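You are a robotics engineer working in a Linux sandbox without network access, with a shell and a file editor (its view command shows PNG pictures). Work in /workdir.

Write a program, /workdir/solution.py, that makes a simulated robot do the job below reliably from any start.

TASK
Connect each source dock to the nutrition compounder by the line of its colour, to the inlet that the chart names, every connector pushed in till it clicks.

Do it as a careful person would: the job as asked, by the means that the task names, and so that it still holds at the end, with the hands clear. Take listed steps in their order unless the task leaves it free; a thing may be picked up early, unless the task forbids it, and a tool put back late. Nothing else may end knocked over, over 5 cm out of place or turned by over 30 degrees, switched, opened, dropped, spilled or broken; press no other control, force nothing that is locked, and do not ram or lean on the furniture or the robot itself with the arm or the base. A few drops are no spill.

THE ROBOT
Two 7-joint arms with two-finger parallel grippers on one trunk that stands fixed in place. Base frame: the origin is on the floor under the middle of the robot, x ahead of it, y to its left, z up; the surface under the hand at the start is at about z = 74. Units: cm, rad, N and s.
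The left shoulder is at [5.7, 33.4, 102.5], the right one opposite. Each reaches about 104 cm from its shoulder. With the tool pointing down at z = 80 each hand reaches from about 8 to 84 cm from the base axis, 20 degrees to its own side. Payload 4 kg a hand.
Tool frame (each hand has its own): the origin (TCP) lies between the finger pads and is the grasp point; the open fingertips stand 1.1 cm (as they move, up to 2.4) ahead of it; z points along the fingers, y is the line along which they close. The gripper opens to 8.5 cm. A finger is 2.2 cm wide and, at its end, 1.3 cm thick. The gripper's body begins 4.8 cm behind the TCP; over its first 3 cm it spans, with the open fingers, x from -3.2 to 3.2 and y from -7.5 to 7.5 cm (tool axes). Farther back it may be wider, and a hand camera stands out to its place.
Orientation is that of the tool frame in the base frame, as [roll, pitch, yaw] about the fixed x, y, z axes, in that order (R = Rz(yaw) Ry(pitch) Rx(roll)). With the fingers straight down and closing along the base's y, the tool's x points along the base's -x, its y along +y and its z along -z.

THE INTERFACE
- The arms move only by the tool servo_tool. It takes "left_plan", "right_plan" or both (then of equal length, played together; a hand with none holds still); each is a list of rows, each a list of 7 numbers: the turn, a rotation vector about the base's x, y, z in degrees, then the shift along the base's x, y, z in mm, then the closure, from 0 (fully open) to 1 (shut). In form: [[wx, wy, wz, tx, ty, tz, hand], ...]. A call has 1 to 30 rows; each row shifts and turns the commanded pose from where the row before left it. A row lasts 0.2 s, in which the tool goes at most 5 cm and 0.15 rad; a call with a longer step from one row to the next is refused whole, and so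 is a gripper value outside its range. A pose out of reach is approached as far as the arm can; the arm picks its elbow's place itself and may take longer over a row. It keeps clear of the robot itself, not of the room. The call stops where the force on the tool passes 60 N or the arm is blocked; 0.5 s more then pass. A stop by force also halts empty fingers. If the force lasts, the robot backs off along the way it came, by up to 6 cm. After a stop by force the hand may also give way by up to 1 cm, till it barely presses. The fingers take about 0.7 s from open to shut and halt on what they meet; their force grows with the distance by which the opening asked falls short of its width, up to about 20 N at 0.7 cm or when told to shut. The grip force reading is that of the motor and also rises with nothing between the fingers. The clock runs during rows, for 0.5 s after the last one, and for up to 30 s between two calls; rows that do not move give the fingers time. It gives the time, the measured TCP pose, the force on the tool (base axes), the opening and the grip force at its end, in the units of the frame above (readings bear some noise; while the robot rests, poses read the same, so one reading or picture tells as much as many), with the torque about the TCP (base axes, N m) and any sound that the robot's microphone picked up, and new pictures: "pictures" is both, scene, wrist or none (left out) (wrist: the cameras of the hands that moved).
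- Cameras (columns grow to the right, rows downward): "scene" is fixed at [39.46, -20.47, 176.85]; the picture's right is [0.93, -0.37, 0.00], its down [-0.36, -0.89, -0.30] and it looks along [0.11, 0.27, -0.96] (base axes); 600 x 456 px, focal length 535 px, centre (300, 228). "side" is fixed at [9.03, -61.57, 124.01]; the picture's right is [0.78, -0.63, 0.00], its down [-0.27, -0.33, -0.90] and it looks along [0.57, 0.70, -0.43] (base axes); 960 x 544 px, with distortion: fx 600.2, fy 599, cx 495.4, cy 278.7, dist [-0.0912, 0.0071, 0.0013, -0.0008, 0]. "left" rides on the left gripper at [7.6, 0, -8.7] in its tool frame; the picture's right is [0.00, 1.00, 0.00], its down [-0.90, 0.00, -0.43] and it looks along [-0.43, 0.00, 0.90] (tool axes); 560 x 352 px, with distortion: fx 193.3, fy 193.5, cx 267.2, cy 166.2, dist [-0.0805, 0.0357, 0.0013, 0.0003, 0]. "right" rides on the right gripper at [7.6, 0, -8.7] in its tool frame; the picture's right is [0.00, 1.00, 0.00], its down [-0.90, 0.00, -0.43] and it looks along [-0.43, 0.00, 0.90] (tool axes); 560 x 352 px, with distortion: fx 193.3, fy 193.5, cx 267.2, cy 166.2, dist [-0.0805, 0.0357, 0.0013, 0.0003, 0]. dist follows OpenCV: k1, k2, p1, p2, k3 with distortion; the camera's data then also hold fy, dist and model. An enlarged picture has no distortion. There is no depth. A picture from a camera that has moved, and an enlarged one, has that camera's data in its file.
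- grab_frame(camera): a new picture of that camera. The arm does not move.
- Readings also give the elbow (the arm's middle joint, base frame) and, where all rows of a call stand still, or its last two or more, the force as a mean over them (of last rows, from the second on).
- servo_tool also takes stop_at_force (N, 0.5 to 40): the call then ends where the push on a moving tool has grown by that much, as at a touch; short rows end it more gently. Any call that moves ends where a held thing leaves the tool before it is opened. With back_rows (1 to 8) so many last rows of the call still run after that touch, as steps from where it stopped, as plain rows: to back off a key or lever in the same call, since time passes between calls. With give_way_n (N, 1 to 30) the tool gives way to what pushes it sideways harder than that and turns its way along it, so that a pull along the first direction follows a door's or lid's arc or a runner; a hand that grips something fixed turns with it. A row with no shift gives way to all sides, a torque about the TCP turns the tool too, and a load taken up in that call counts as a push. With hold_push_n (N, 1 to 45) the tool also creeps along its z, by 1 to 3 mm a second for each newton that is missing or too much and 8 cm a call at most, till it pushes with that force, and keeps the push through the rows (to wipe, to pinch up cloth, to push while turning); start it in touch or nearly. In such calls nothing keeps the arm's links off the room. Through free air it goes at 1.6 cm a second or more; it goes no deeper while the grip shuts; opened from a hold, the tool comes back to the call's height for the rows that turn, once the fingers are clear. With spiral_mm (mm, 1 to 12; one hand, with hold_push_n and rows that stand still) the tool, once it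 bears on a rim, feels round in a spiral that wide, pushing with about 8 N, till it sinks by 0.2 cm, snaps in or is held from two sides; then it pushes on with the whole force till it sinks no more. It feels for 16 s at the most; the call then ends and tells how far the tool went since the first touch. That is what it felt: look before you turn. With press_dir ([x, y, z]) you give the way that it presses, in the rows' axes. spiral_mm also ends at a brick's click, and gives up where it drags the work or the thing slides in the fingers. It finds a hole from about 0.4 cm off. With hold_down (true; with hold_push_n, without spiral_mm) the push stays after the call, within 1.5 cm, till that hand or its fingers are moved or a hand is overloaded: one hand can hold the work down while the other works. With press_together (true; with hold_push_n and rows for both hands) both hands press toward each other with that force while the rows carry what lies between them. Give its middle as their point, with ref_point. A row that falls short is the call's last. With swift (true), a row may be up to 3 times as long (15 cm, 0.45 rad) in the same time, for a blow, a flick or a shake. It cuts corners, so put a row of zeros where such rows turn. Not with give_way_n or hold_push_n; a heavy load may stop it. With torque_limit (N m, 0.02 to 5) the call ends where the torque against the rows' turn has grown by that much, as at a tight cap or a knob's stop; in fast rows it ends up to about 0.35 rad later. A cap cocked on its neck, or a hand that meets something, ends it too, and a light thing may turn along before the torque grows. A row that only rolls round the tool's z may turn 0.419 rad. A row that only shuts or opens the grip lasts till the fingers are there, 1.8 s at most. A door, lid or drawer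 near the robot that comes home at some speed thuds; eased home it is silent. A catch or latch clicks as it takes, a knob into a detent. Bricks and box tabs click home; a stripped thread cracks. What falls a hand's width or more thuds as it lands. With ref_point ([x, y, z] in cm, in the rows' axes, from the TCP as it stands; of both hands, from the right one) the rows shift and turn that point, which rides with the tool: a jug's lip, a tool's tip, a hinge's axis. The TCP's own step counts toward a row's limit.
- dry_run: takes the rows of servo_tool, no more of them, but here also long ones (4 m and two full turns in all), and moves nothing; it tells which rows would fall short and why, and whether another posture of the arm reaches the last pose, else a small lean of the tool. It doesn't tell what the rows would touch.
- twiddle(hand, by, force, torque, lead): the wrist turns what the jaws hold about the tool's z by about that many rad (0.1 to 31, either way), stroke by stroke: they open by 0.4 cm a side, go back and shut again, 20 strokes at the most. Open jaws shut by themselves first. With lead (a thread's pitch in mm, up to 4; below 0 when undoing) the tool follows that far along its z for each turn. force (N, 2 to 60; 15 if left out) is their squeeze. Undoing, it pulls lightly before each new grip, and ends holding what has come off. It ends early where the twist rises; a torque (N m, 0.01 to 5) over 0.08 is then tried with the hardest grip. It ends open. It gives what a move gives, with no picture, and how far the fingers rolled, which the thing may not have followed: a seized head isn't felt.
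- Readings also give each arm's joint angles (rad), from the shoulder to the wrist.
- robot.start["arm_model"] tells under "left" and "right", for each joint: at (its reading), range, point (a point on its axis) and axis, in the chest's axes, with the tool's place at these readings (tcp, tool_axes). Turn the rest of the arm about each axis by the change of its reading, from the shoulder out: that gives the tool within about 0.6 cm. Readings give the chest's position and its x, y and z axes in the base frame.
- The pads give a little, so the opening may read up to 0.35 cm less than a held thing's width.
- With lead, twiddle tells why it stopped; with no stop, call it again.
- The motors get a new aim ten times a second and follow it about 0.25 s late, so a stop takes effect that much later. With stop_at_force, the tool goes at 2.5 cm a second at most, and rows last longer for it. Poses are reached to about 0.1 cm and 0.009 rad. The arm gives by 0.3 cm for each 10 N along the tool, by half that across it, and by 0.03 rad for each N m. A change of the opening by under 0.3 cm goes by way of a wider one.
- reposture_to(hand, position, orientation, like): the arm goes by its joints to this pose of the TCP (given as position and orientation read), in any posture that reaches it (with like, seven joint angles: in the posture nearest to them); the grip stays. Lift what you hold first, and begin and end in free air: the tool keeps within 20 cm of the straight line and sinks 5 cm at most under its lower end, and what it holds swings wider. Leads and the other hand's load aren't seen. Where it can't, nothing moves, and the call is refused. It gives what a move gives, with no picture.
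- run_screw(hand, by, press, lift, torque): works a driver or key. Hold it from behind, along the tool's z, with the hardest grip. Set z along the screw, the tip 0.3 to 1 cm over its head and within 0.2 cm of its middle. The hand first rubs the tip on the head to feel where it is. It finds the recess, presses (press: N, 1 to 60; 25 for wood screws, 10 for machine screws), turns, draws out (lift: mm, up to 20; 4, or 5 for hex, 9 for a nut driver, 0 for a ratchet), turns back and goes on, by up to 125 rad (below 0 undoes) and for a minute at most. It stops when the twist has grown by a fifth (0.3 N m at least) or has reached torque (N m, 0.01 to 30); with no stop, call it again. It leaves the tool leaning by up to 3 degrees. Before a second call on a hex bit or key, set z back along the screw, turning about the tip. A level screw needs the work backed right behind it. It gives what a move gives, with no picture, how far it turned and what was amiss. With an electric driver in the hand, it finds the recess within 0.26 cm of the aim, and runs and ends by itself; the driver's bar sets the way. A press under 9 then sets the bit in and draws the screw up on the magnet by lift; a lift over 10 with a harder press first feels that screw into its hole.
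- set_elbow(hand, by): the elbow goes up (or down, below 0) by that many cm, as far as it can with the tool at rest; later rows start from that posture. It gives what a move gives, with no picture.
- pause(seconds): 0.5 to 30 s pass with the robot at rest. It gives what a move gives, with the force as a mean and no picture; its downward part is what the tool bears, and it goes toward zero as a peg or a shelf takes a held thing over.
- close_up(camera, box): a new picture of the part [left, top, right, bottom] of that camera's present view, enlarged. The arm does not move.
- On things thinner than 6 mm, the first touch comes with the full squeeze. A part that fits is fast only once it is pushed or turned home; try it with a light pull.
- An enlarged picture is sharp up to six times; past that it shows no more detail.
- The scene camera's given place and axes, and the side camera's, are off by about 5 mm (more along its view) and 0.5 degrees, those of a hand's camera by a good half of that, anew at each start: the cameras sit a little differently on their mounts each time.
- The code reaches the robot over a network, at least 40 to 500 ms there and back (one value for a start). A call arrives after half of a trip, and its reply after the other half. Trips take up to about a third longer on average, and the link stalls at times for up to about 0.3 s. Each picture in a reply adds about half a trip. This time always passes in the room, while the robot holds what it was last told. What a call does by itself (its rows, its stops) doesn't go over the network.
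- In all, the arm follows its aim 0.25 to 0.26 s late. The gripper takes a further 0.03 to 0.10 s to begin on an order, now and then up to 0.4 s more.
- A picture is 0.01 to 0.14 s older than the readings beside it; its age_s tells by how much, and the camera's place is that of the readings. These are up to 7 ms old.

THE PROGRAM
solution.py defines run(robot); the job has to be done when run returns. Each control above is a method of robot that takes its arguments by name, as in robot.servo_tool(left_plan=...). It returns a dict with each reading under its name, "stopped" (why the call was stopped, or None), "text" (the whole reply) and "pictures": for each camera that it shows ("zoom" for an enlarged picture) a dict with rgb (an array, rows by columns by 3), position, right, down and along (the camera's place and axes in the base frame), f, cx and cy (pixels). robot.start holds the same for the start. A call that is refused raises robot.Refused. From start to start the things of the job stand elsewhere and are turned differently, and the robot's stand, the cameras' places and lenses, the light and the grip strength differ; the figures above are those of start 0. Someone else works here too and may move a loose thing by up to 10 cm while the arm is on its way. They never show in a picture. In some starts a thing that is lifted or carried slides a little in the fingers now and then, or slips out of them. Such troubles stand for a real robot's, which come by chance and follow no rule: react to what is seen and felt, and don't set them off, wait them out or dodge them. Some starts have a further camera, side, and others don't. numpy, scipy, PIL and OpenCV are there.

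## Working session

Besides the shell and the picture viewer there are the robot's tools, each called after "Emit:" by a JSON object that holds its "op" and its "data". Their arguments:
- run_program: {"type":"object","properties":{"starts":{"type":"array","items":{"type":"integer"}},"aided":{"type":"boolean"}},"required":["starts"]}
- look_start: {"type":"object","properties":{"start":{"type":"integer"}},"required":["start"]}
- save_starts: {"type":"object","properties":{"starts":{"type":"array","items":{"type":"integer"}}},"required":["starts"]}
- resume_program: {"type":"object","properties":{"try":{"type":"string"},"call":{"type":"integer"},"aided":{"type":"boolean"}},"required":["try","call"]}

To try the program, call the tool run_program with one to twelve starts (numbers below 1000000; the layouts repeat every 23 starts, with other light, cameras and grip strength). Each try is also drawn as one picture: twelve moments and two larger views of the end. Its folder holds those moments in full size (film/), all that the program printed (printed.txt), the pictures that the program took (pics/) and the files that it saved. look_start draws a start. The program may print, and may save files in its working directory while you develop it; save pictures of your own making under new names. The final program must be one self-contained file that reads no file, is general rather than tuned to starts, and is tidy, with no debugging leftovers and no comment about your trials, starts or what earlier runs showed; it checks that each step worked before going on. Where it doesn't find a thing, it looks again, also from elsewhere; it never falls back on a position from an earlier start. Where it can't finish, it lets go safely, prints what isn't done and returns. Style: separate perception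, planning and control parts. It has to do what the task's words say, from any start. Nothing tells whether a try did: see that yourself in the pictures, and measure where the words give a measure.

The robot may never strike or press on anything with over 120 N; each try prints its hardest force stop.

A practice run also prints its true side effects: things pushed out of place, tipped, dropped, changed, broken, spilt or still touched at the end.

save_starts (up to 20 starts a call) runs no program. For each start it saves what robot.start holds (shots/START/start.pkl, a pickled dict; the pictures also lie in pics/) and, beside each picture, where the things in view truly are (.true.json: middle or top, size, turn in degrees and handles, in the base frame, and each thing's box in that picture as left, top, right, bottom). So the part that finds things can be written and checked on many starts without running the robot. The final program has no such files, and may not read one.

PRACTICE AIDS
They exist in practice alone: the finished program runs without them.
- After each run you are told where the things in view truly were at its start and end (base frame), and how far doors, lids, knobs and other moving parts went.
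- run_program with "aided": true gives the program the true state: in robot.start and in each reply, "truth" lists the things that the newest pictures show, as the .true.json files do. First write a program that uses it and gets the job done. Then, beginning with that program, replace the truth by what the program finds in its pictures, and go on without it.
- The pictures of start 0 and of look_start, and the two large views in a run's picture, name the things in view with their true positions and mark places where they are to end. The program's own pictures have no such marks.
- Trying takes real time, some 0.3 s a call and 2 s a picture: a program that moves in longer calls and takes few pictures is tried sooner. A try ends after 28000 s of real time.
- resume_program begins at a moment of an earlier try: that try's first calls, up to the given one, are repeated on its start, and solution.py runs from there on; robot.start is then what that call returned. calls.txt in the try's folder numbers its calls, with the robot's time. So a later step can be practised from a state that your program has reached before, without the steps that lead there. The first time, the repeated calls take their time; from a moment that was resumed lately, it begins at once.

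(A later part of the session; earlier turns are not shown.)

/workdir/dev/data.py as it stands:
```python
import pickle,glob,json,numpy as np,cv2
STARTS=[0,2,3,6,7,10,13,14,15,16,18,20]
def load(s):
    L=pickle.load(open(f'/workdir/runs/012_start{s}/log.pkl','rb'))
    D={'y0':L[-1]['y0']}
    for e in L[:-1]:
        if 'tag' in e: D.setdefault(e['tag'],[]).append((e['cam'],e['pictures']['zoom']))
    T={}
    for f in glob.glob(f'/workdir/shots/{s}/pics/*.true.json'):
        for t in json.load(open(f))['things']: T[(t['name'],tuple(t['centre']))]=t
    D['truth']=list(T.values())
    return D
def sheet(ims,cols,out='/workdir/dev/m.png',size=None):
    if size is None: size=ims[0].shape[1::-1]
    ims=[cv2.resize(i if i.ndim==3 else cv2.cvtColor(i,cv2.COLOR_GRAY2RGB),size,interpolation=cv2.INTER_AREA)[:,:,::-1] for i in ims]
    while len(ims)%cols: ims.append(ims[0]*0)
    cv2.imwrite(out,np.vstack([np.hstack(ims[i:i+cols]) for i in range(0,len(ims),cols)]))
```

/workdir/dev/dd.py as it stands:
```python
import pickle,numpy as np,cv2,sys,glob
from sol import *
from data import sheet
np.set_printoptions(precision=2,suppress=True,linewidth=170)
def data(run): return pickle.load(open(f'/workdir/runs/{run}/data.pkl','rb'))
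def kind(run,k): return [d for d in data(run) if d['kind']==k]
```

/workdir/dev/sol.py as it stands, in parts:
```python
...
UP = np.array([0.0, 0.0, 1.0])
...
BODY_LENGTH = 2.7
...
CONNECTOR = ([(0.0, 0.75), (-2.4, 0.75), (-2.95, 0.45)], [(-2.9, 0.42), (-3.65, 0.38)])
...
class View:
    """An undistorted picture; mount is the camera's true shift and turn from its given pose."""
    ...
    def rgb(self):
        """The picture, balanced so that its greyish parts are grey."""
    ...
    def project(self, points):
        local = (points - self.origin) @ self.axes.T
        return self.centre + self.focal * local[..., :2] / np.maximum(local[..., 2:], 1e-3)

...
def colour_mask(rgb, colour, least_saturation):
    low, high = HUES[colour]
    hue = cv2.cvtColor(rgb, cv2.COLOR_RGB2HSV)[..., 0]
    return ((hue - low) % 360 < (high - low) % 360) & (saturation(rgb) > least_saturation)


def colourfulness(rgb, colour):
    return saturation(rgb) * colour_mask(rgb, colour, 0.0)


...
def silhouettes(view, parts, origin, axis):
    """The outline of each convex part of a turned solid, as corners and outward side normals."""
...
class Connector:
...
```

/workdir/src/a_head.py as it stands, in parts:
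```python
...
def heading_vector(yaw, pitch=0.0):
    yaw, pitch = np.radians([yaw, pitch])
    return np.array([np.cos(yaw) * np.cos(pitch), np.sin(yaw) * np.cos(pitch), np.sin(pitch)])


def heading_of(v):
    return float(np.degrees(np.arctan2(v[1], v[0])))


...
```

```bash
cd /workdir; cat runs/014_start0/dbg.txt; for s in 0 13; do grep -B3 -h 'snap' runs/013_start$s/dbg.txt | grep -o 'servo . \|F \[[-0-9.]*\|snap' | tr '\n' ' ' | sed 's/snap/\n/g; s/servo//g'; done; head -3 runs/013_start0/calls.txt; sed -n 94,97p runs/013_start0/calls.txt
```

```text
start [68.02 11.63 80.67] F [-4.7, -0.5, 1.0] o 1.47 19.7 c [69.5, 11.6, 78.8] -90.0 96 rel 1.48 
slow [68.07 11.61 80.66] F [-7.5, 0.5, -1.0] o 1.47 19.5 c [69.6, 11.6, 78.8] -90.0 96 rel 1.53 
slow [68.15 11.6  80.64] F [-9.8, 0.0, 0.2] o 1.47 19.7 c [69.6, 11.6, 78.8] -90.0 97 rel 1.45 
slow [68.22 11.62 80.65] F [-10.3, 0.9, -1.3] o 1.47 20.2 c [69.7, 11.6, 78.7] -90.0 97 rel 1.48 
slow [68.34 11.6  80.67] F [-13.2, 0.6, 0.6] o 1.47 19.6 c [69.7, 11.6, 78.7] -90.0 99 rel 1.36 
slow [68.53 11.6  80.8 ] F [-12.4, 0.8, -0.6] o 1.47 19.4 c [69.7, 11.6, 78.7] -90.0 100 rel 1.17 
wait [68.53 11.6  80.79] F [-12.0, 0.6, 1.1] o 1.47 20.0 c [69.7, 11.6, 78.7] -90.0 100 rel 1.17 
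wait [68.53 11.6  80.79] F [-11.0, -0.3, 0.6] o 1.47 19.2 c [69.7, 11.6, 78.7] -90.0 100 rel 1.17 
wait [68.54 11.6  80.79] F [-11.7, -0.1, 0.3] o 1.47 19.9 c [69.7, 11.6, 78.7] -90.0 100 rel 1.16 
open [68.69 11.85 81.01] F [-0.5, 0.0, -0.3] o 2.67 0.1 c [69.7, 11.6, 78.8] -90.0 95 rel 1.01 
shut 1.6 [66.98 11.73 80.35] F [-0.6, -1.8, 0.7] o 1.51 19.8 c [69.7, 11.7, 78.8] -93.0 95 rel 2.72 
shut 2.0 [66.7  11.85 80.34] F [-0.1, 0.8, 0.3] o 1.51 20.1 c [69.7, 11.7, 78.9] -94.0 94 rel 3.00 
shut 2.3 [66.4  11.88 80.34] F [0.8, -0.3, -0.8] o 1.52 20.0 c [69.7, 11.7, 78.9] -94.0 93 rel 3.30 
shut 2.6 [65.76 11.74 80.28] F [-5.4, -0.8, 0.0] o 0.44 17.7 c [69.7, 11.7, 78.9] -92.0 92 rel 3.94 
shut 2.9 [65.69 11.8  80.43] F [-1.7, 0.2, 0.8] o 0.39 18.7 c [69.7, 11.7, 78.9] -92.0 91 rel 4.01 
back [65.76 11.61 80.08] F [-4.3, 0.2, -0.5] o 0.39 16.8 c [69.7, 11.6, 78.8] -90.0 96 rel 3.94 
back [65.78 11.62 80.09] F [-7.1, -0.2, 0.5] o 0.39 17.4 c [69.7, 11.6, 78.8] -90.0 96 rel 3.92 
back [65.82 11.55 80.02] F [-9.8, 0.9, 0.0] o 0.39 17.7 c [69.7, 11.6, 78.7] -89.0 97 rel 3.88 
back [65.84 11.6  79.99] F [-11.7, -0.3, -0.5] o 0.39 17.5 c [69.7, 11.6, 78.7] -90.0 97 rel 3.86 
back [65.87 11.6  80.06] F [-13.6, -0.2, 0.8] o 0.39 16.9 c [69.8, 11.6, 78.8] -90.0 96 rel 3.93 
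back [66.2  11.65 80.26] F [-12.1, 0.7, -0.2] o 0.39 17.3 c [70.1, 11.6, 78.9] -91.0 93 rel 3.90 snap
back [66.21 11.59 80.19] F [-16.2, 2.4, 2.6] o 0.39 16.8 c [70.1, 11.6, 78.9] -90.0 95 rel 3.89 
back [66.22 11.6  80.18] F [-18.9, 0.7, 2.4] o 0.39 16.9 c [70.1, 11.6, 78.9] -90.0 95 rel 3.88 
back [66.24 11.62 80.12] F [-20.2, 0.9, 1.9] o 0.39 17.3 c [70.1, 11.6, 78.8] -90.0 96 rel 3.86 
back [66.25 11.62 80.12] F [-22.8, -0.9, 2.7] o 0.39 16.8 c [70.1, 11.6, 78.8] -90.0 96 rel 3.85 
 r  F [-8.2  r  F [-8.9  r  F [-10.3  r  F [-7.0 
  r  F [-7.9  r  F [-8.0  r  F [-11.5  r  F [-9.0 
  r  F [-7.8  r  F [-10.3  r  F [-8.6  r  F [-8.1 
  l  F [-7.6  l  F [-10.2  l  F [-10.7  l  F [-9.5 
  r  F [-8.0  r  F [-10.6  r  F [-8.5  r  F [-9.1 
  r  F [-8.7  r  F [-10.7  r  F [-12.3  r  F [-8.9 
  l  F [-8.7  l  F [-10.2  l  F [-8.8  l  F [-9.0 
  l  F [-7.4  l  F [-9.2  l  F [-10.5  l  F [-9.0 
  l  F [-9.4  l  F [-11.0  l  F [-9.7  l  F [-10.1 
  r  F [-6.5  r  F [-8.6  r  F [-11.1  r  F [-9.2 
  r  F [-8.4  r  F [-9.8  r  F [-11.3  r  F [-9.3 
  l  F [-7.9  l  F [-12.3  l  F [-9.8  l  F [-11.9 
  l  F [-9.1  l  F [-9.6  l  F [-12.3  l  F [-10.2 
  l  F [-7.8  l  F [-10.2  l  F [-9.1  l  F [-9.0 
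  r  F [-9.0  r  F [-10.4  r  F [-8.6  r  F [-8.5 
  r  F [-8.7  r  F [-10.4  r  F [-9.7  r  F [-10.2 
 1 5.6 s reposture_to
2 9.3 s reposture_to
3 9.6 s close_up
94 238.6 s reposture_to
95 240.7 s servo_tool
96 241.0 s close_up
97 243.6 s servo_tool
```

```bash
cd /workdir/dev; cat > t9.py <<'E'
from dd import *
runs=sys.argv[1:] or ['013_start0','013_start13']
H=[d for r in runs for d in kind(r,'held')]
ims=[]
for d in H[:16]:
    v=View(*d['view']); im=v.rgb.astype('u1').copy(); t=d['truth']
    a=heading_vector(t['yaw']+90,t['tilt']-90)
    for (o,ax),col in (((np.array(t['centre'])+.9*a,a),(255,255,255)),(d['result'][:2],(0,255,255))):
        for c,_ in silhouettes(v,CONNECTOR,o,ax): cv2.polylines(im,[np.round(c).astype('i4')],True,col,1)
    img=colourfulness(v.rgb,d['colour'])*np.clip(v.rgb.max(2)/60,0,1)
    ims+=[im[:,170:390],(img[:,170:390]*255).astype('u1')]
sheet(ims[:24],8,size=(187,297))
E
python t9.py
```

```text
(no output)
```

View /workdir/dev/m.png

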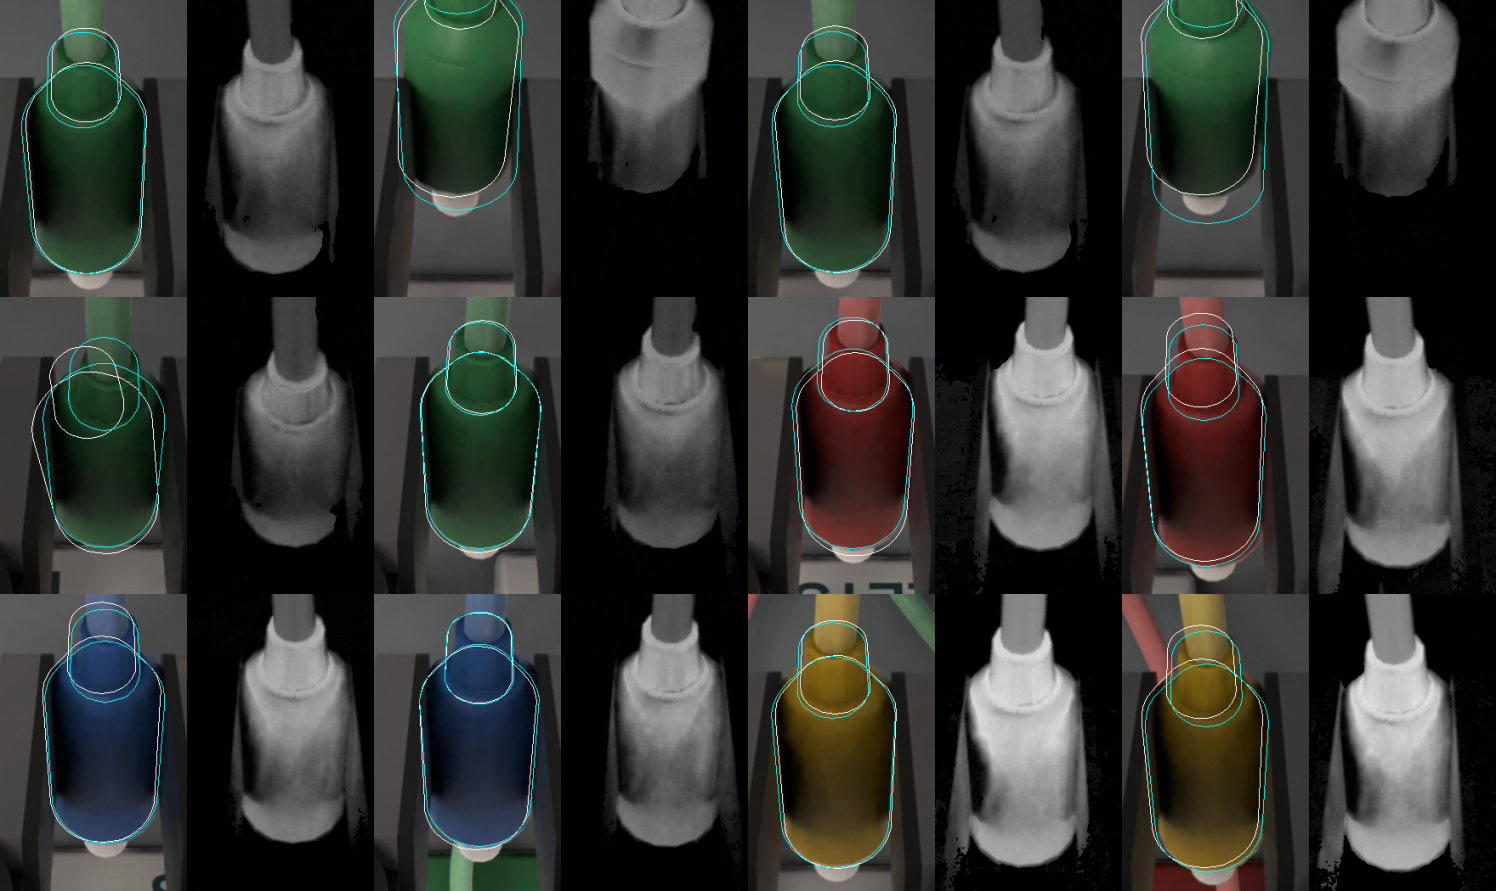

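```bash
cd /workdir/dev; cat > t10.py <<'E'
from dd import *
import time
runs=sys.argv[1:] or ['013_start0','013_start13']
H=[d for r in runs for d in kind(r,'held') if d['truth']]
def fit2(view,colour,expected,rims,k=8,w=0.06,mode=0,spread=(0.4,0.25,8)):
    left=np.cross(UP,expected.axis)
    if mode==0: image=colourfulness(view.rgb,colour)*np.clip(view.rgb.max(2)/60,0,1)
    elif mode==1: image=np.sqrt(np.ptp(view.rgb,axis=2)*colour_mask(view.rgb,colour,0))
    else: image=np.ptp(view.rgb,axis=2)*colour_mask(view.rgb,colour,0)
    image=ndimage.gaussian_filter(image,1.5); image/=np.percentile(image,95)
    s,r,a=np.array([(s,r,sg*a) for s,r,A in rims for a in A for sg in (-1,1)]).T; a=np.radians(a)
    def score(X):
        pitch=np.radians(X[:,3])[:,None,None]
        axis=np.cos(pitch)*expected.axis+np.sin(pitch)*UP; up=np.cross(axis,left)
        c=(expected.middle+X[:,:3]@np.array([expected.axis,UP,left]))[:,None]+(s[:,None]+BODY_LENGTH/2)*axis
        rad=np.cos(a)[:,None]*up+np.sin(a)[:,None]*left
        px=view.project(np.array([c+(r[:,None]+e)*rad for e in (-w,w)]))
        i,o=ndimage.map_coordinates(image,[px[...,1],px[...,0]],order=1,mode='nearest')
        return (i-o).mean(1)
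    best=np.zeros(4); sp=np.array([spread[0],spread[1],.1,spread[2]])
    X=np.array(list(product(np.arange(-1.6,1.01,.1),np.arange(-.7,.71,.1),(-.08,0,.08),np.arange(-24,25,3))))
    S=score(X); top=S.max(); best=X[(k*S/top-np.log1p((X/sp)**2).sum(1)*.5).argmax()]
    X=best+np.array(list(product(np.arange(-.4,.41,.05),np.arange(-.25,.26,.025),np.arange(-.08,.09,.04),np.arange(-4,4.1,1))))
    S=score(X); L=k*S/S.max()-np.log1p((X/sp)**2).sum(1)*.5; W=np.exp(8*(L-L.max())); x=W@X/W.sum()
    axis=heading_vector(heading_of(expected.axis),x[3])
    return Connector(expected.middle+x[0]*expected.axis+x[1]*UP+BODY_LENGTH/2*axis,axis,S.max())
def ev(f,show=False):
    E=[]
    for d in H:
        v=View(*d['view']); t=d['truth']; n=f(v,d['colour'],Connector(*d['guess']))
        E.append([*(n.shoulder-.9*n.axis-t['centre'])[[0,2]],np.degrees(np.arcsin(n.axis[2]))-(t['tilt']-90),n.score])
    E=np.array(E)
    if show: print(E.T)
    print('   median',np.median(E,0),'sd',E.std(0),'max',np.abs(E).max(0))
if __name__=='__main__':
    print('prior'); ev(lambda v,c,e:e)
    print('old'); ev(fit_held)
    for name,rims in dict(a=[(0,.75,range(5,75,10)),(-2.4,.75,range(95,140,10)),(-3.3,.4,(90,)),(-3.6,.38,(90,110))],
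                      b=[(-.05,.75,range(5,75,10)),(-2.4,.75,range(95,140,10)),(-3.3,.4,(90,)),(-3.6,.38,(90,110))]).items():
        for mode in (0,1,2):
            t=time.time(); print(name,mode); ev(lambda v,c,e:fit2(v,c,e,rims,mode=mode),mode==1)
    print((time.time()-t)/len(H))
E
python t10.py
```

```text
prior
   median [-0.08  0.06  0.11  0.  ] sd [0.23 0.22 2.2  0.  ] max [0.67 0.79 9.39 0.  ]
old
   median [-0.16  0.08 -1.89  0.62] sd [0.12 0.15 3.71 0.05] max [ 0.58  0.54 12.22  0.67]
a 0
   median [-0.07 -0.   -0.31  0.72] sd [0.16 0.12 2.33 0.12] max [0.61 0.42 9.04 0.82]
a 1
[[ -0.08  -0.83  -0.01  -0.65   0.02   0.05  -0.16   0.04  -0.08  -0.16  -0.08  -0.09  -0.15  -0.06  -0.13  -0.2   -0.2   -0.22  -0.04  -0.19]
 [  0.05   0.63   0.     0.49  -0.15  -0.09   0.02   0.08   0.07   0.05   0.03   0.09   0.02   0.04   0.14  -0.05   0.05   0.03   0.04   0.12]
 [  0.07 -15.08   0.3   -4.72   2.88   1.05  -0.2    0.47  -0.89  -0.28  -0.28  -0.15   0.57   0.16   0.23   3.41   4.73   3.26  -0.64  -0.67]
 [  0.79   0.39   0.77   0.46   0.72   0.75   0.75   0.71   0.78   0.78   0.75   0.78   0.82   0.77   0.78   0.84   0.88   0.8    0.78   0.77]]
   median [-0.11  0.04  0.12  0.78] sd [0.21 0.17 3.9  0.11] max [ 0.83  0.63 15.08  0.88]
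a 2
   median [-0.06  0.01 -0.61  0.81] sd [0.16 0.12 2.44 0.14] max [ 0.61  0.44 10.76  0.91]
b 0
   median [-0.07  0.02  0.23  0.71] sd [0.16 0.13 2.44 0.12] max [0.61 0.44 8.48 0.81]
b 1
[[ -0.06  -0.71   0.    -0.69   0.02   0.07  -0.15   0.05  -0.06  -0.15  -0.07  -0.09  -0.13  -0.07  -0.13  -0.19  -0.19  -0.22  -0.03  -0.17]
 [  0.06   0.55   0.02   0.55  -0.13  -0.08   0.04   0.1    0.09   0.07   0.04   0.11   0.04   0.06   0.16  -0.01   0.1    0.06   0.05   0.13]
 [  0.53 -13.29   0.76  -4.44   3.48   1.63   0.31   0.88  -0.34   0.23   0.27   0.26   0.89   0.68   0.74   2.07   2.01   3.82  -0.13  -0.14]
 [  0.78   0.36   0.77   0.46   0.72   0.75   0.74   0.7    0.77   0.78   0.74   0.77   0.82   0.77   0.77   0.81   0.84   0.79   0.78   0.77]]
   median [-0.11  0.06  0.61  0.77] sd [0.2  0.16 3.45 0.11] max [ 0.71  0.55 13.29  0.84]
b 2
   median [-0.06  0.03 -0.07  0.8 ] sd [0.17 0.13 2.41 0.14] max [ 0.61  0.46 10.14  0.91]
1.0227795004844666
```

```bash
cd /workdir && wc -l src/*.py && cat src/a_head.py src/b_view.py src/c_station.py
```

```text
   73 src/a_head.py
  165 src/b_view.py
  206 src/c_station.py
  147 src/d_lines.py
  332 src/e_planning.py
  164 src/f_control.py
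  302 src/g_job.py
 1389 total
"""Connects each source dock to the nutrition compounder by the line of its colour.

The hand cameras measure the sockets and read the chart. Each line is then laid out in a lane of
its own and plugged in, inlet end first. Lengths are in cm, forces in N, named angles in degrees.
"""
from collections import Counter
from contextlib import suppress
from dataclasses import dataclass, replace
from functools import cached_property
from itertools import permutations, product

import cv2
import numpy as np
from scipy import ndimage
from scipy.optimize import least_squares
from scipy.spatial import cKDTree
from scipy.spatial.transform import Rotation

# ---------------------------------------------------------------------------------------------
# The equipment
# ---------------------------------------------------------------------------------------------

HUES = {"red": (340, 20), "yellow": (32, 68), "green": (100, 162), "blue": (198, 240)}
SIDES = {"left": 1, "right": -1}
UP = np.array([0.0, 0.0, 1.0])
CIRCLE = np.array([(np.cos(a), np.sin(a)) for a in np.radians(np.arange(0, 360, 10))])

SOCKET_LENGTH = 1.5
SOCKET = ([(0.0, 1.07), (SOCKET_LENGTH, 1.07)],)
SOCKET_HEIGHT = 5.0                    # of its axis over the table
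DOCK_SIZE = 7.0
BOTTLE_TOP = 21.0                      # over the table
TUBE_RADIUS = 0.25
BODY_RADIUS = 0.75
BODY_LENGTH = 2.7
# A connector's convex parts as (place along the axis, radius), from the shoulder that seats.
CONNECTOR = ([(0.0, 0.75), (-2.4, 0.75), (-2.95, 0.45)], [(-2.9, 0.42), (-3.65, 0.38)])
TIP_LENGTH = 1.2

CAMERA_IN_TOOL = np.array([7.6, 0.0, -8.7])
PAD_HALF_WIDTH = 1.1
PAD_REACH = 2.35                       # of the nearly shut fingertips beyond the TCP
STROKE = 8.5
# Points on the outside of the half open gripper, from slices (least x, most x, half width, z).
GRIPPER = np.array([(x, y, z) for *xs, half_width, z in
                    ((-1.1, 1.1, 2.7, 2.35), (-1.1, 1.1, 2.7, 0.0), (-1.4, 1.4, 4.5, -2.0),
                     (-2.0, 2.0, 7.5, -3.7), (-5.5, 9.8, 4.5, -8.6))
                    for x in xs for y in np.linspace(-half_width, half_width, 7)])


def unit(v):
    return v / np.linalg.norm(v, axis=-1, keepdims=True)


def heading_vector(yaw, pitch=0.0):
    yaw, pitch = np.radians([yaw, pitch])
    return np.array([np.cos(yaw) * np.cos(pitch), np.sin(yaw) * np.cos(pitch), np.sin(pitch)])


def heading_of(v):
    return float(np.degrees(np.arctan2(v[1], v[0])))


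def wrap(angle):
    return (angle + 180.0) % 360.0 - 180.0


def tool_axes(tilt, yaw=0.0, roll=0.0):
    """Axes of a tool that points down, leant forward by tilt, rolled sideways and turned by yaw."""
    turn = Rotation.from_euler("ZXY", [yaw, roll, -tilt], degrees=True)
    return turn.as_matrix() @ np.diag([-1.0, 1.0, -1.0])


# ---------------------------------------------------------------------------------------------
# Perception
# ---------------------------------------------------------------------------------------------

class View:
    """An undistorted picture; mount is the camera's true shift and turn from its given pose."""

    def __init__(self, picture, hand, mount=np.zeros(6)):
        self.picture, self.hand = picture, hand
        given = np.array([picture["right"], picture["down"], picture["along"]])
        self.origin = np.asarray(picture["position"]) + mount[:3] @ given
        self.axes = Rotation.from_rotvec(mount[3:]).as_matrix() @ given
        self.focal = picture["f"]
        self.centre = np.array([picture["cx"], picture["cy"]]) - 0.5

    @cached_property
    def rgb(self):
        """The picture, balanced so that its greyish parts are grey."""
        rgb = cv2.GaussianBlur(self.picture["rgb"].astype(np.float32), (0, 0), 0.7)
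        high, low = rgb.max(2), rgb.min(2)
        grey = rgb[(high - low < 0.35 * high) & (low > 25) & (high < 250)]
        if len(grey) < 100:
            return rgb
        gain = np.median(grey.mean(1, keepdims=True) / grey, axis=0)
        return np.minimum(rgb * gain, 255 * gain.min()).astype(np.float32)

    @cached_property
    def saturation(self):
        return saturation(self.rgb)

    def project(self, points):
        local = (points - self.origin) @ self.axes.T
        return self.centre + self.focal * local[..., :2] / np.maximum(local[..., 2:], 1e-3)

    def ray(self, pixels):
        return unit((pixels - self.centre) / self.focal @ self.axes[:2] + self.axes[2])

    def at_height(self, pixels, z):
        rays = self.ray(pixels)
        return self.origin + rays * (z - self.origin[2]) / np.minimum(rays[..., 2:], -1e-3)

    def pixels_per_cm(self, points):
        return self.focal / ((points - self.origin) @ self.axes[2])

    def sample(self, points):
        """The colours seen at a grid of points; black where they are out of view."""
        pixels = self.project(points).astype(np.float32)
        return cv2.remap(self.rgb, pixels[..., 0], pixels[..., 1], cv2.INTER_LINEAR)


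class Plane:
    """A raster of cells on a plane, spanning +-half_size along its two axes."""

    def __init__(self, middle, across, down, half_size, cells_per_cm):
        self.scale = cells_per_cm
        self.steps = np.array([across, down]) / cells_per_cm
        self.corner = middle - half_size[0] * across - half_size[1] * down
        columns, rows = (np.arange(round(2 * half * cells_per_cm) + 1) for half in half_size)
        self.points = self.point(np.stack(np.meshgrid(columns, rows), axis=-1))

    def point(self, cell):
        return self.corner + cell @ self.steps


def saturation(rgb):
    high = rgb.max(-1)
    return (high - rgb.min(-1)) / (high + 4.0)


def colour_mask(rgb, colour, least_saturation):
    low, high = HUES[colour]
    hue = cv2.cvtColor(rgb, cv2.COLOR_RGB2HSV)[..., 0]
    return ((hue - low) % 360 < (high - low) % 360) & (saturation(rgb) > least_saturation)


def colourfulness(rgb, colour):
    return saturation(rgb) * colour_mask(rgb, colour, 0.0)


def thick_parts(mask, radius):
    """What remains of a mask where a disc of this radius (in cells) fits into it."""
    core = ndimage.distance_transform_edt(mask) > radius
    return ndimage.distance_transform_edt(~core) <= radius if core.any() else core


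def blobs(mask, least_area=1):
    """The connected parts of a mask, largest first, each as an array of (column, row)."""
    labels, _ = ndimage.label(mask)
    parts = [np.argwhere(labels[box] == i + 1)[:, ::-1] + [box[1].start, box[0].start]
             for i, box in enumerate(ndimage.find_objects(labels))]
    return sorted((part for part in parts if len(part) >= least_area), key=len, reverse=True)


def thinned(points, spacing):
    """One of the points in each cell of a level grid."""
    cells = np.round(points[:, :2] / spacing) @ [1, 1j]
    return points[np.unique(cells, return_index=True)[1]]


def long_axis(points):
    return np.linalg.svd(points - points.mean(0), full_matrices=False)[2][0]


def triangulate(origins, rays):
    """The point nearest to some rays, and its largest distance from them."""
    normal = [np.eye(3) - np.outer(ray, ray) for ray in rays]
    point = np.linalg.lstsq(sum(normal), sum(n @ o for n, o in zip(normal, origins)), rcond=None)[0]
    return point, max(np.linalg.norm(n @ (point - o)) for n, o in zip(normal, origins))


def silhouettes(view, parts, origin, axis):
    """The outline of each convex part of a turned solid, as corners and outward side normals."""
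    side = unit(np.array([axis[1], -axis[0], 0.0]))
    ring = CIRCLE @ np.array([side, unit(UP - axis[2] * axis)])
    outlines = []
    for part in parts:
        pixels = view.project(np.vstack([origin + s * axis + r * ring for s, r in part]))
        corners = pixels[cv2.convexHull(pixels.astype(np.float32), returnPoints=False)[:, 0]]
        outlines.append((corners, unit(np.roll(corners, -1, 0) - corners)[:, ::-1] * [1, -1]))
    return outlines


def distance_outside(outlines, pixels):
    return np.min([(pixels @ normals.T - (corners * normals).sum(1)).max(1)
                   for corners, normals in outlines], axis=0)


def find_edges(image, outlines, reach):
    """Where the image falls most steeply across the outlines, and by how much."""
    steps = np.arange(-reach - 4, reach + 4, 0.25)
    paths = []
    for corners, normals in outlines:
        loop = np.vstack([corners, corners[0]])
        run = np.append(0, np.cumsum(np.linalg.norm(np.diff(loop, axis=0), axis=1)))
        at = np.linspace(0, run[-1], 60, endpoint=False)
        points = np.column_stack([np.interp(at, run, values) for values in loop.T])
        across = normals[np.searchsorted(run, at, "right") - 1]
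        free = distance_outside(outlines, points) > -0.1
        paths.append(points[free, None] + across[free, None] * steps[:, None])
    paths = np.vstack(paths)
    profiles = ndimage.map_coordinates(image, [paths[..., 1], paths[..., 0]], order=1, mode="nearest")
    falls = -ndimage.gaussian_filter1d(profiles, 4.0, order=1) * (np.abs(steps) <= reach)
    best = np.arange(len(falls)), (falls * (1 - 0.5 * (steps / reach) ** 2)).argmax(1)
    return paths[best], falls[best]


def fit_solid(view, image, parts, place, spread, reaches):
    """Fits a solid that is bright in the image. place(x) gives its origin and axis, where x is
    expected within about spread of zero. Returns x and the share of the outline that is met."""
    spread = np.asarray(spread)
    x = np.zeros(len(spread))
    pixels_per_cm = view.pixels_per_cm(place(x)[0])
    for reach in reaches:
        edges, falls = find_edges(image, silhouettes(view, parts, *place(x)), reach * pixels_per_cm)
        weights = np.clip(falls / (0.5 * np.percentile(falls, 75) + 1e-9), 0, 1)
        slack = max(0.7, 0.25 * reach * pixels_per_cm)

        def misses(x):
            return distance_outside(silhouettes(view, parts, *place(x)), edges) / slack

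        x = least_squares(lambda x: np.append(weights * np.arctan(misses(x)), x / spread),
                          x, x_scale=spread, max_nfev=12, ftol=1e-3).x
    return x, np.mean((np.abs(misses(x)) < 2) & (weights > 0.3))


class Station:
    """The sockets' mouths by name: a colour for a dock, an index from the left for an inlet."""

    def __init__(self, sockets):
        self.sockets = sockets
        mouths = np.array(list(sockets.values()))
        self.middle = mouths.mean(0)
        row = np.append(long_axis(mouths[:, :2]), 0.0)
        self.left = row * np.sign(row[1])
        self.inward = np.cross(self.left, UP)
        self.yaw = heading_of(self.inward)
        self.table = self.middle[2] - SOCKET_HEIGHT
        self.half_width = np.abs(self.locate(mouths)[:, 1]).max() + DOCK_SIZE / 2

    def point(self, inward, left, height):
        """The point that lies so far from the middle of the row of sockets, and over the table."""
        return self.middle + inward * self.inward + left * self.left + (height - SOCKET_HEIGHT) * UP

    def locate(self, points):
        """The inverse of point."""
        axes = np.array([self.inward, self.left, UP])
        return (points - self.middle) @ axes.T + SOCKET_HEIGHT * UP

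    def lateral(self, name):
        return self.locate(self.sockets[name])[1]

    def front(self, cells_per_cm):
        """An upright raster through the mouths of the sockets."""
        return Plane(self.middle, -self.left, -UP, (36.0, 6.0), cells_per_cm)


def find_docks(views):
    """A rough station from the four coloured docks, or None."""
    middles = {}
    for colour in HUES:
        sights = []
        for view in views:
            found = blobs(thick_parts(colour_mask(view.rgb, colour, 0.4), view.focal / 55))
            if found:
                sights.append((view.origin, view.ray(found[0].mean(0))))
        if len(sights) < 2:
            return None
        middles[colour], miss = triangulate(*zip(*sights))
        if miss > 2.5:
            return None
    docks = Station(middles)
    if np.abs(docks.locate(np.array(list(middles.values())))[:, ::2] - [0, SOCKET_HEIGHT]).max() > 3:
        return None
    shift = -docks.inward * (DOCK_SIZE / 2 + SOCKET_LENGTH) + UP * (SOCKET_HEIGHT - DOCK_SIZE / 2)
    return Station({colour: middle + shift for colour, middle in middles.items()})


def find_sockets(view, station):
    """Pixels of the sockets' mouths by name; inlets only if the view shows them all."""
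    front = station.front(8)
    white = view.rgb.min(2)
    flat = view.sample(front.points).min(2)
    response = (ndimage.gaussian_filter(flat, 0.7 * front.scale)
                - ndimage.gaussian_filter(flat, 1.3 * front.scale))
    peaks = (response == ndimage.maximum_filter(response, 2 * front.scale)) & (response > 3)
    peaks &= np.abs(front.points[..., 2] - station.middle[2]) < 2.5
    circle = CIRCLE @ np.array([station.left, UP])
    found, inlets = {}, []
    for peak in front.points[peaks]:
        inside, outside = view.sample(peak + circle * [[[0.7]], [[1.7]]]).min(2)
        if np.percentile(outside, 60) > 0.75 * np.median(inside):
            continue

        def place(x):
            middle = peak + x[0] * station.left + x[1] * UP
            return middle - station.inward * SOCKET_LENGTH / 2, station.inward

        x, met = fit_solid(view, np.sqrt(white), SOCKET, place, [0.5, 0.5], (0.6, 0.3, 0.15))
        mouth = place(x)[0]
        bore, rim, around = view.sample(mouth + circle * [[[0.25]], [[0.8]], [[1.4]]])
        if met < 0.7 or rim.min() < 0.6 * np.median(rim) or bore.min() > 0.8 * np.median(rim):
            continue
        colours = [name for name in HUES if colour_mask(around[None], name, 0.4).mean() > 0.4]
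        if colours:
            found[colours[0]] = view.project(mouth)
        else:
            inlets.append((-station.locate(mouth)[1], view.project(mouth)))
    inlets.sort(key=lambda inlet: inlet[0])
    if len(inlets) == len(HUES) and np.ptp(np.diff([place for place, _ in inlets])) < 0.8:
        found.update(enumerate(pixel for _, pixel in inlets))
    return found


def measure_station(views, rough):
    """Adjusts the sockets and both camera mounts to all views; (station, mounts) or None."""
    sightings = [(view, find_sockets(view, rough)) for view in views]
    sightings = [(view, seen) for view, seen in sightings if seen]
    names = [*HUES, *range(len(HUES))]
    guess = []
    for name in names:
        sights = [(view.origin, view.ray(seen[name])) for view, seen in sightings if name in seen]
        if len(sights) < 3:
            return None
        guess.append(triangulate(*zip(*sights))[0])
    if any(sum(view.hand == hand for view, _ in sightings) < 4 for hand in SIDES):
        return None
    spread = np.tile([0.25, 0.25, 0.45, 0.005, 0.005, 0.005], len(SIDES))

    def unpack(x):
        mounts = dict(zip(SIDES, (x[:len(spread)] * spread).reshape(-1, 6)))
        return dict(zip(names, x[len(spread):].reshape(-1, 3))), mounts

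    def errors(x):
        mouths, mounts = unpack(x)
        misses = [0.4 * x[:len(spread)]]
        for view, seen in sightings:
            mounted = View(view.picture, view.hand, mounts[view.hand])
            pixels = mounted.project(np.array([mouths[name] for name in seen]))
            misses.append((pixels - list(seen.values())).ravel())
        return np.concatenate(misses)

    fit = least_squares(errors, np.append(0 * spread, guess), loss="soft_l1", f_scale=0.3)
    if np.median(np.abs(fit.fun)) > 1.0:
        return None
    mouths, mounts = unpack(fit.x)
    return Station(mouths), mounts


def glyph_shape(ink, cells):
    """A glyph resampled so that its size and slant don't matter, as a unit vector."""
    middle, spread = cells.mean(0), np.cov(cells.T)
    slant = spread[0, 1] / spread[1, 1]
    across, down = np.meshgrid(*[np.linspace(-2.2, 2.2, 22)] * 2)
    rows = down * np.sqrt(spread[1, 1])
    columns = across * np.sqrt(spread[0, 0] - slant * spread[0, 1]) + slant * rows
    shape = ndimage.map_coordinates(ink, [rows + middle[1], columns + middle[0]], order=1).ravel()
    return unit(shape - shape.mean())


def inlet_numerals(views, station):
    """The shape of the light numeral over each inlet, or None."""
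    shapes = []
    for index in range(len(HUES)):
        middle = station.sockets[index] + SOCKET_LENGTH * station.inward + 2.75 * UP
        view = max(views, key=lambda view: unit(middle - view.origin) @ station.inward)
        ink = view.sample(Plane(middle, -station.left, -UP, (1.6, 1.45), 16).points).min(2)
        found = blobs(ink > np.percentile(ink, [10, 95]).mean(), 100)
        if not found:
            return None
        shapes.append(glyph_shape(ndimage.gaussian_filter(ink, 2.0), found[0]))
    return np.array(shapes)


def chart_labels(view, station):
    """An upright picture of what is behind the station, the cells of the chart's labels in it
    by colour (four blobs alike, one under the other) and the chart's middle; or None."""
    behind = Plane(station.point(22, 0, 17), -station.left, -UP, (32, 20), 16)
    rgb = view.sample(behind.points)
    options = [blobs(ndimage.binary_fill_holes(colour_mask(rgb, colour, 0.3)), 300)[:4]
               for colour in HUES]

    def unlikeness(labels):
        middles = np.array([cells.mean(0) for cells in labels])
        length = np.mean([np.ptp(cells[:, 0]) for cells in labels])
        return np.ptp(middles[:, 0]) / length + np.ptp(np.log([len(cells) for cells in labels]))

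    best = min(product(*options), key=unlikeness, default=None)
    if best is None or unlikeness(best) > 0.9:
        return None
    middle = np.mean([cells[cells[:, 0].argmax()] for cells in best], axis=0)
    return rgb, dict(zip(HUES, best)), behind.point(middle)


def row_numeral(rgb, label):
    """The shape of the dark glyph that follows the first word to the right of a label, or None."""
    along = long_axis(label.astype(float))
    along *= np.sign(along[0])
    down = np.array([-along[1], along[0]])
    offsets = label - label.mean(0)
    height, end = np.ptp(offsets @ down), (offsets @ along).max()
    columns, rows = np.meshgrid(np.arange(200) / 40, np.arange(-22, 23) / 40)
    cells = label.mean(0) + (end + height * columns[..., None]) * along + height * rows[..., None] * down
    strip = cv2.remap(rgb.max(2), cells.astype(np.float32), None, cv2.INTER_LINEAR)
    ink = np.median(strip[:, :120]) - strip
    glyphs = [glyph for glyph in blobs(ink > 0.5 * np.percentile(ink[:, :120], 98))
              if 15 < np.ptp(glyph[:, 1]) < 36]
    glyphs.sort(key=lambda glyph: glyph[:, 0].min())
    for before, glyph in zip(glyphs, glyphs[1:]):
        size, start = np.ptp(glyph[:, 1]), glyph[:, 0].min()
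        if start - before[:, 0].max() > 0.3 * size and start - glyphs[0][:, 0].min() > 2.5 * size:
            return glyph_shape(ink, glyph)
    return None


def read_chart(view, station, numerals):
    """The inlet that the chart names for each colour, by matching numerals; or None."""
    chart = chart_labels(view, station)
    if chart is None:
        return None
    rgb, labels, _ = chart
    shapes = [row_numeral(rgb, label) for label in labels.values()]
    if any(shape is None for shape in shapes):
        return None
    likeness = np.array(shapes) @ numerals.T
    rows = range(len(labels))
    best, second = sorted(permutations(rows), key=lambda order: -likeness[rows, order].sum())[:2]
    if likeness[rows, best].min() < 0.65 or (likeness[rows, best] - likeness[rows, second]).sum() < 0.1:
        return None
    return dict(zip(labels, best))
```

```bash
cd /workdir && cat src/d_lines.py
```

```text
@dataclass
class Connector:
    shoulder: np.ndarray
    axis: np.ndarray
    score: float = 0.0

    @property
    def middle(self):
        return self.shoulder - BODY_LENGTH / 2 * self.axis


@dataclass
class Line:
    """What is seen of a line: its points, taken to lie on the table, and its loose connectors."""
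    points: np.ndarray
    connectors: list
    covered: bool


def on_open_table(view, station, points):
    """Which points lie on the work surface and are not behind the station in this view."""
    where, eye = station.locate(points), station.locate(view.origin)
    share = (SOCKET_LENGTH - eye[0]) / np.maximum(where[..., 0] - eye[0], 1e-3)
    passing = (eye[1] + share * (where[..., 1] - eye[1])) * np.sign(where[..., 1])
    beside = np.minimum(passing, np.abs(where[..., 1])) > station.half_width + 1.2
    within = (np.abs(where[..., 1]) < 70) & (where[..., 0] > -52) & (where[..., 0] < 20)
    return within & ((where[..., 0] < SOCKET_LENGTH - 1.0) | beside)


def guess_connector(view, vivid, tinted, middle):
    """The lying connector near a point that best explains a vivid body and a tinted tube."""
    axes = CIRCLE @ np.eye(3)[:2]
    across = unit(np.cross(axes, middle - view.origin))
    shifts = np.linspace(-0.9, 0.9, 7)

    def share(mask, places, offsets):
        s, t = np.array(list(product(places, offsets))).T
        along = (shifts[:, None] + s)[:, None, :, None] * axes[:, None]
        pixels = view.project(middle + along + t[:, None] * across[:, None])
        return ndimage.map_coordinates(mask, [pixels[..., 1], pixels[..., 0]], float, 1).mean(-1)

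    body = (-1.0, -0.3, 0.4, 1.1)
    scores = (share(vivid, body, (-0.5, 0.5)) - 0.6 * share(vivid, body, (-1.15, 1.15))
              + 0.5 * share(tinted, (-2.0, -2.6, -3.2, -3.8), (0.0,))
              - 0.5 * share(vivid, (2.1, 2.7), (-0.3, 0.3))
              - 0.3 * share(vivid, (-2.3, -2.9), (-0.8, 0.8)))
    scores = ndimage.gaussian_filter(scores, 0.5, mode=("nearest", "wrap"))
    shift, turn = np.unravel_index(scores.argmax(), scores.shape)
    return Connector(middle + (shifts[shift] + BODY_LENGTH / 2) * axes[turn], axes[turn], scores.max())


def find_connectors(view, station, tinted):
    """The connectors that lie on the table, as the thick and vivid places in a line's mask."""
    vivid = tinted & (view.saturation > 0.25)
    thickness = ndimage.gaussian_filter(ndimage.distance_transform_edt(vivid), 1.0)
    pixels = np.argwhere(vivid & (thickness == ndimage.maximum_filter(thickness, 5)))[:, ::-1]
    middles = view.at_height(pixels, station.table + BODY_RADIUS)
    radii = thickness[pixels[:, 1], pixels[:, 0]] / view.pixels_per_cm(middles)
    plugs = view.project(np.array(list(station.sockets.values())) - BODY_LENGTH / 2 * station.inward)
    free = cKDTree(plugs).query(pixels)[0] > 2.0 * view.pixels_per_cm(middles)
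    middles = middles[free & (radii > 0.5) & (radii < 1.6) & on_open_table(view, station, middles)]
    guesses = [guess_connector(view, vivid, tinted, middle) for middle in middles]
    return [guess for guess in guesses if guess.score > 0.9]


def distinct(connectors):
    """The best of each group of sightings of the same connector."""
    kept = []
    for connector in sorted(connectors, key=lambda connector: -connector.score):
        if all(np.linalg.norm(connector.middle - other.middle) > 1.8 for other in kept):
            kept.append(connector)
    return kept


def count_cuts(mask, others):
    """How often a line is cut in two by other lines lying across it."""
    joined, _ = ndimage.label(ndimage.binary_dilation(mask | others, iterations=2))
    homes = [joined[piece[0, 1], piece[0, 0]] for piece in blobs(ndimage.binary_dilation(mask), 30)]
    return len(homes) - len(set(homes))


def lines_in_view(view, station):
    masks, points = {}, {}
    for colour in HUES:
        mask = colour_mask(view.rgb, colour, 0.11) & (view.rgb.max(2) > 30)
        pixels = np.vstack([np.empty((0, 2), int), *blobs(mask, 12)])
        seen = view.at_height(pixels, station.table + TUBE_RADIUS)
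        keep = on_open_table(view, station, seen)
        masks[colour] = np.zeros_like(mask)
        masks[colour][pixels[keep, 1], pixels[keep, 0]] = True
        points[colour] = seen[keep]
    everything = np.any(list(masks.values()), axis=0)
    return {colour: Line(points[colour], find_connectors(view, station, mask),
                         count_cuts(mask, everything) > 0) for colour, mask in masks.items()}


def find_lines(views, station):
    """The lines by colour, as some views show them together."""
    sightings = [lines_in_view(view, station) for view in views]
    lines = {}
    for colour in HUES:
        parts = [sighting[colour] for sighting in sightings]
        fullest = max(parts, key=lambda part: len(thinned(part.points, 2.0)))
        connectors = distinct([one for part in parts for one in part.connectors])
        points = thinned(np.vstack([part.points for part in parts]), 0.2)
        lines[colour] = Line(points, connectors[:2], fullest.covered)
    return lines


def fit_lying(view, colour, guess):
    """The exact place of a connector on the table."""
    def place(x):
        axis = heading_vector(heading_of(guess.axis) + x[2])
        return guess.middle + [x[0], x[1], 0] + BODY_LENGTH / 2 * axis, axis

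    image = colourfulness(view.rgb, colour)
    x, met = fit_solid(view, image, CONNECTOR, place, [0.4, 0.4, 15], (0.5, 0.25, 0.12))
    return Connector(*place(x), met)


def fit_held(view, colour, expected):
    """The exact place of a connector between the fingers, where it may have slid and tipped."""
    yaw = heading_of(expected.axis)
    moves = np.array([expected.axis, UP, np.cross(UP, expected.axis)])

    def place(x):
        axis = heading_vector(yaw, x[3])
        return expected.middle + x[:3] @ moves + BODY_LENGTH / 2 * axis, axis

    image = colourfulness(view.rgb, colour) * np.clip(view.rgb.max(2) / 60, 0, 1)
    x, met = fit_solid(view, image, CONNECTOR, place, [0.4, 0.2, 0.1, 8], (0.6, 0.3, 0.15, 0.1))
    return Connector(*place(x * [1, 1, 0, 1]), met)


def seat_gap(view, station, socket, colour):
    """How far the connector in a socket stands off from its seat; None if there is none."""
    mouth = station.sockets[socket]
    to_camera = view.origin - mouth
    top = mouth + BODY_RADIUS * unit(to_camera - to_camera @ station.inward * station.inward)
    gaps = np.arange(-0.8, 4.5, 0.02)
    coloured = colour_mask(view.sample(top - gaps[None, :, None] * station.inward), colour, 0.25)[0]
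    body = round(BODY_LENGTH / 0.02)
    whole = np.convolve(coloured, np.ones(body), "valid") > 0.9 * body
    starts = gaps[:len(whole)][whole & coloured[:len(whole)]]
    return starts[0] if len(starts) else None
```

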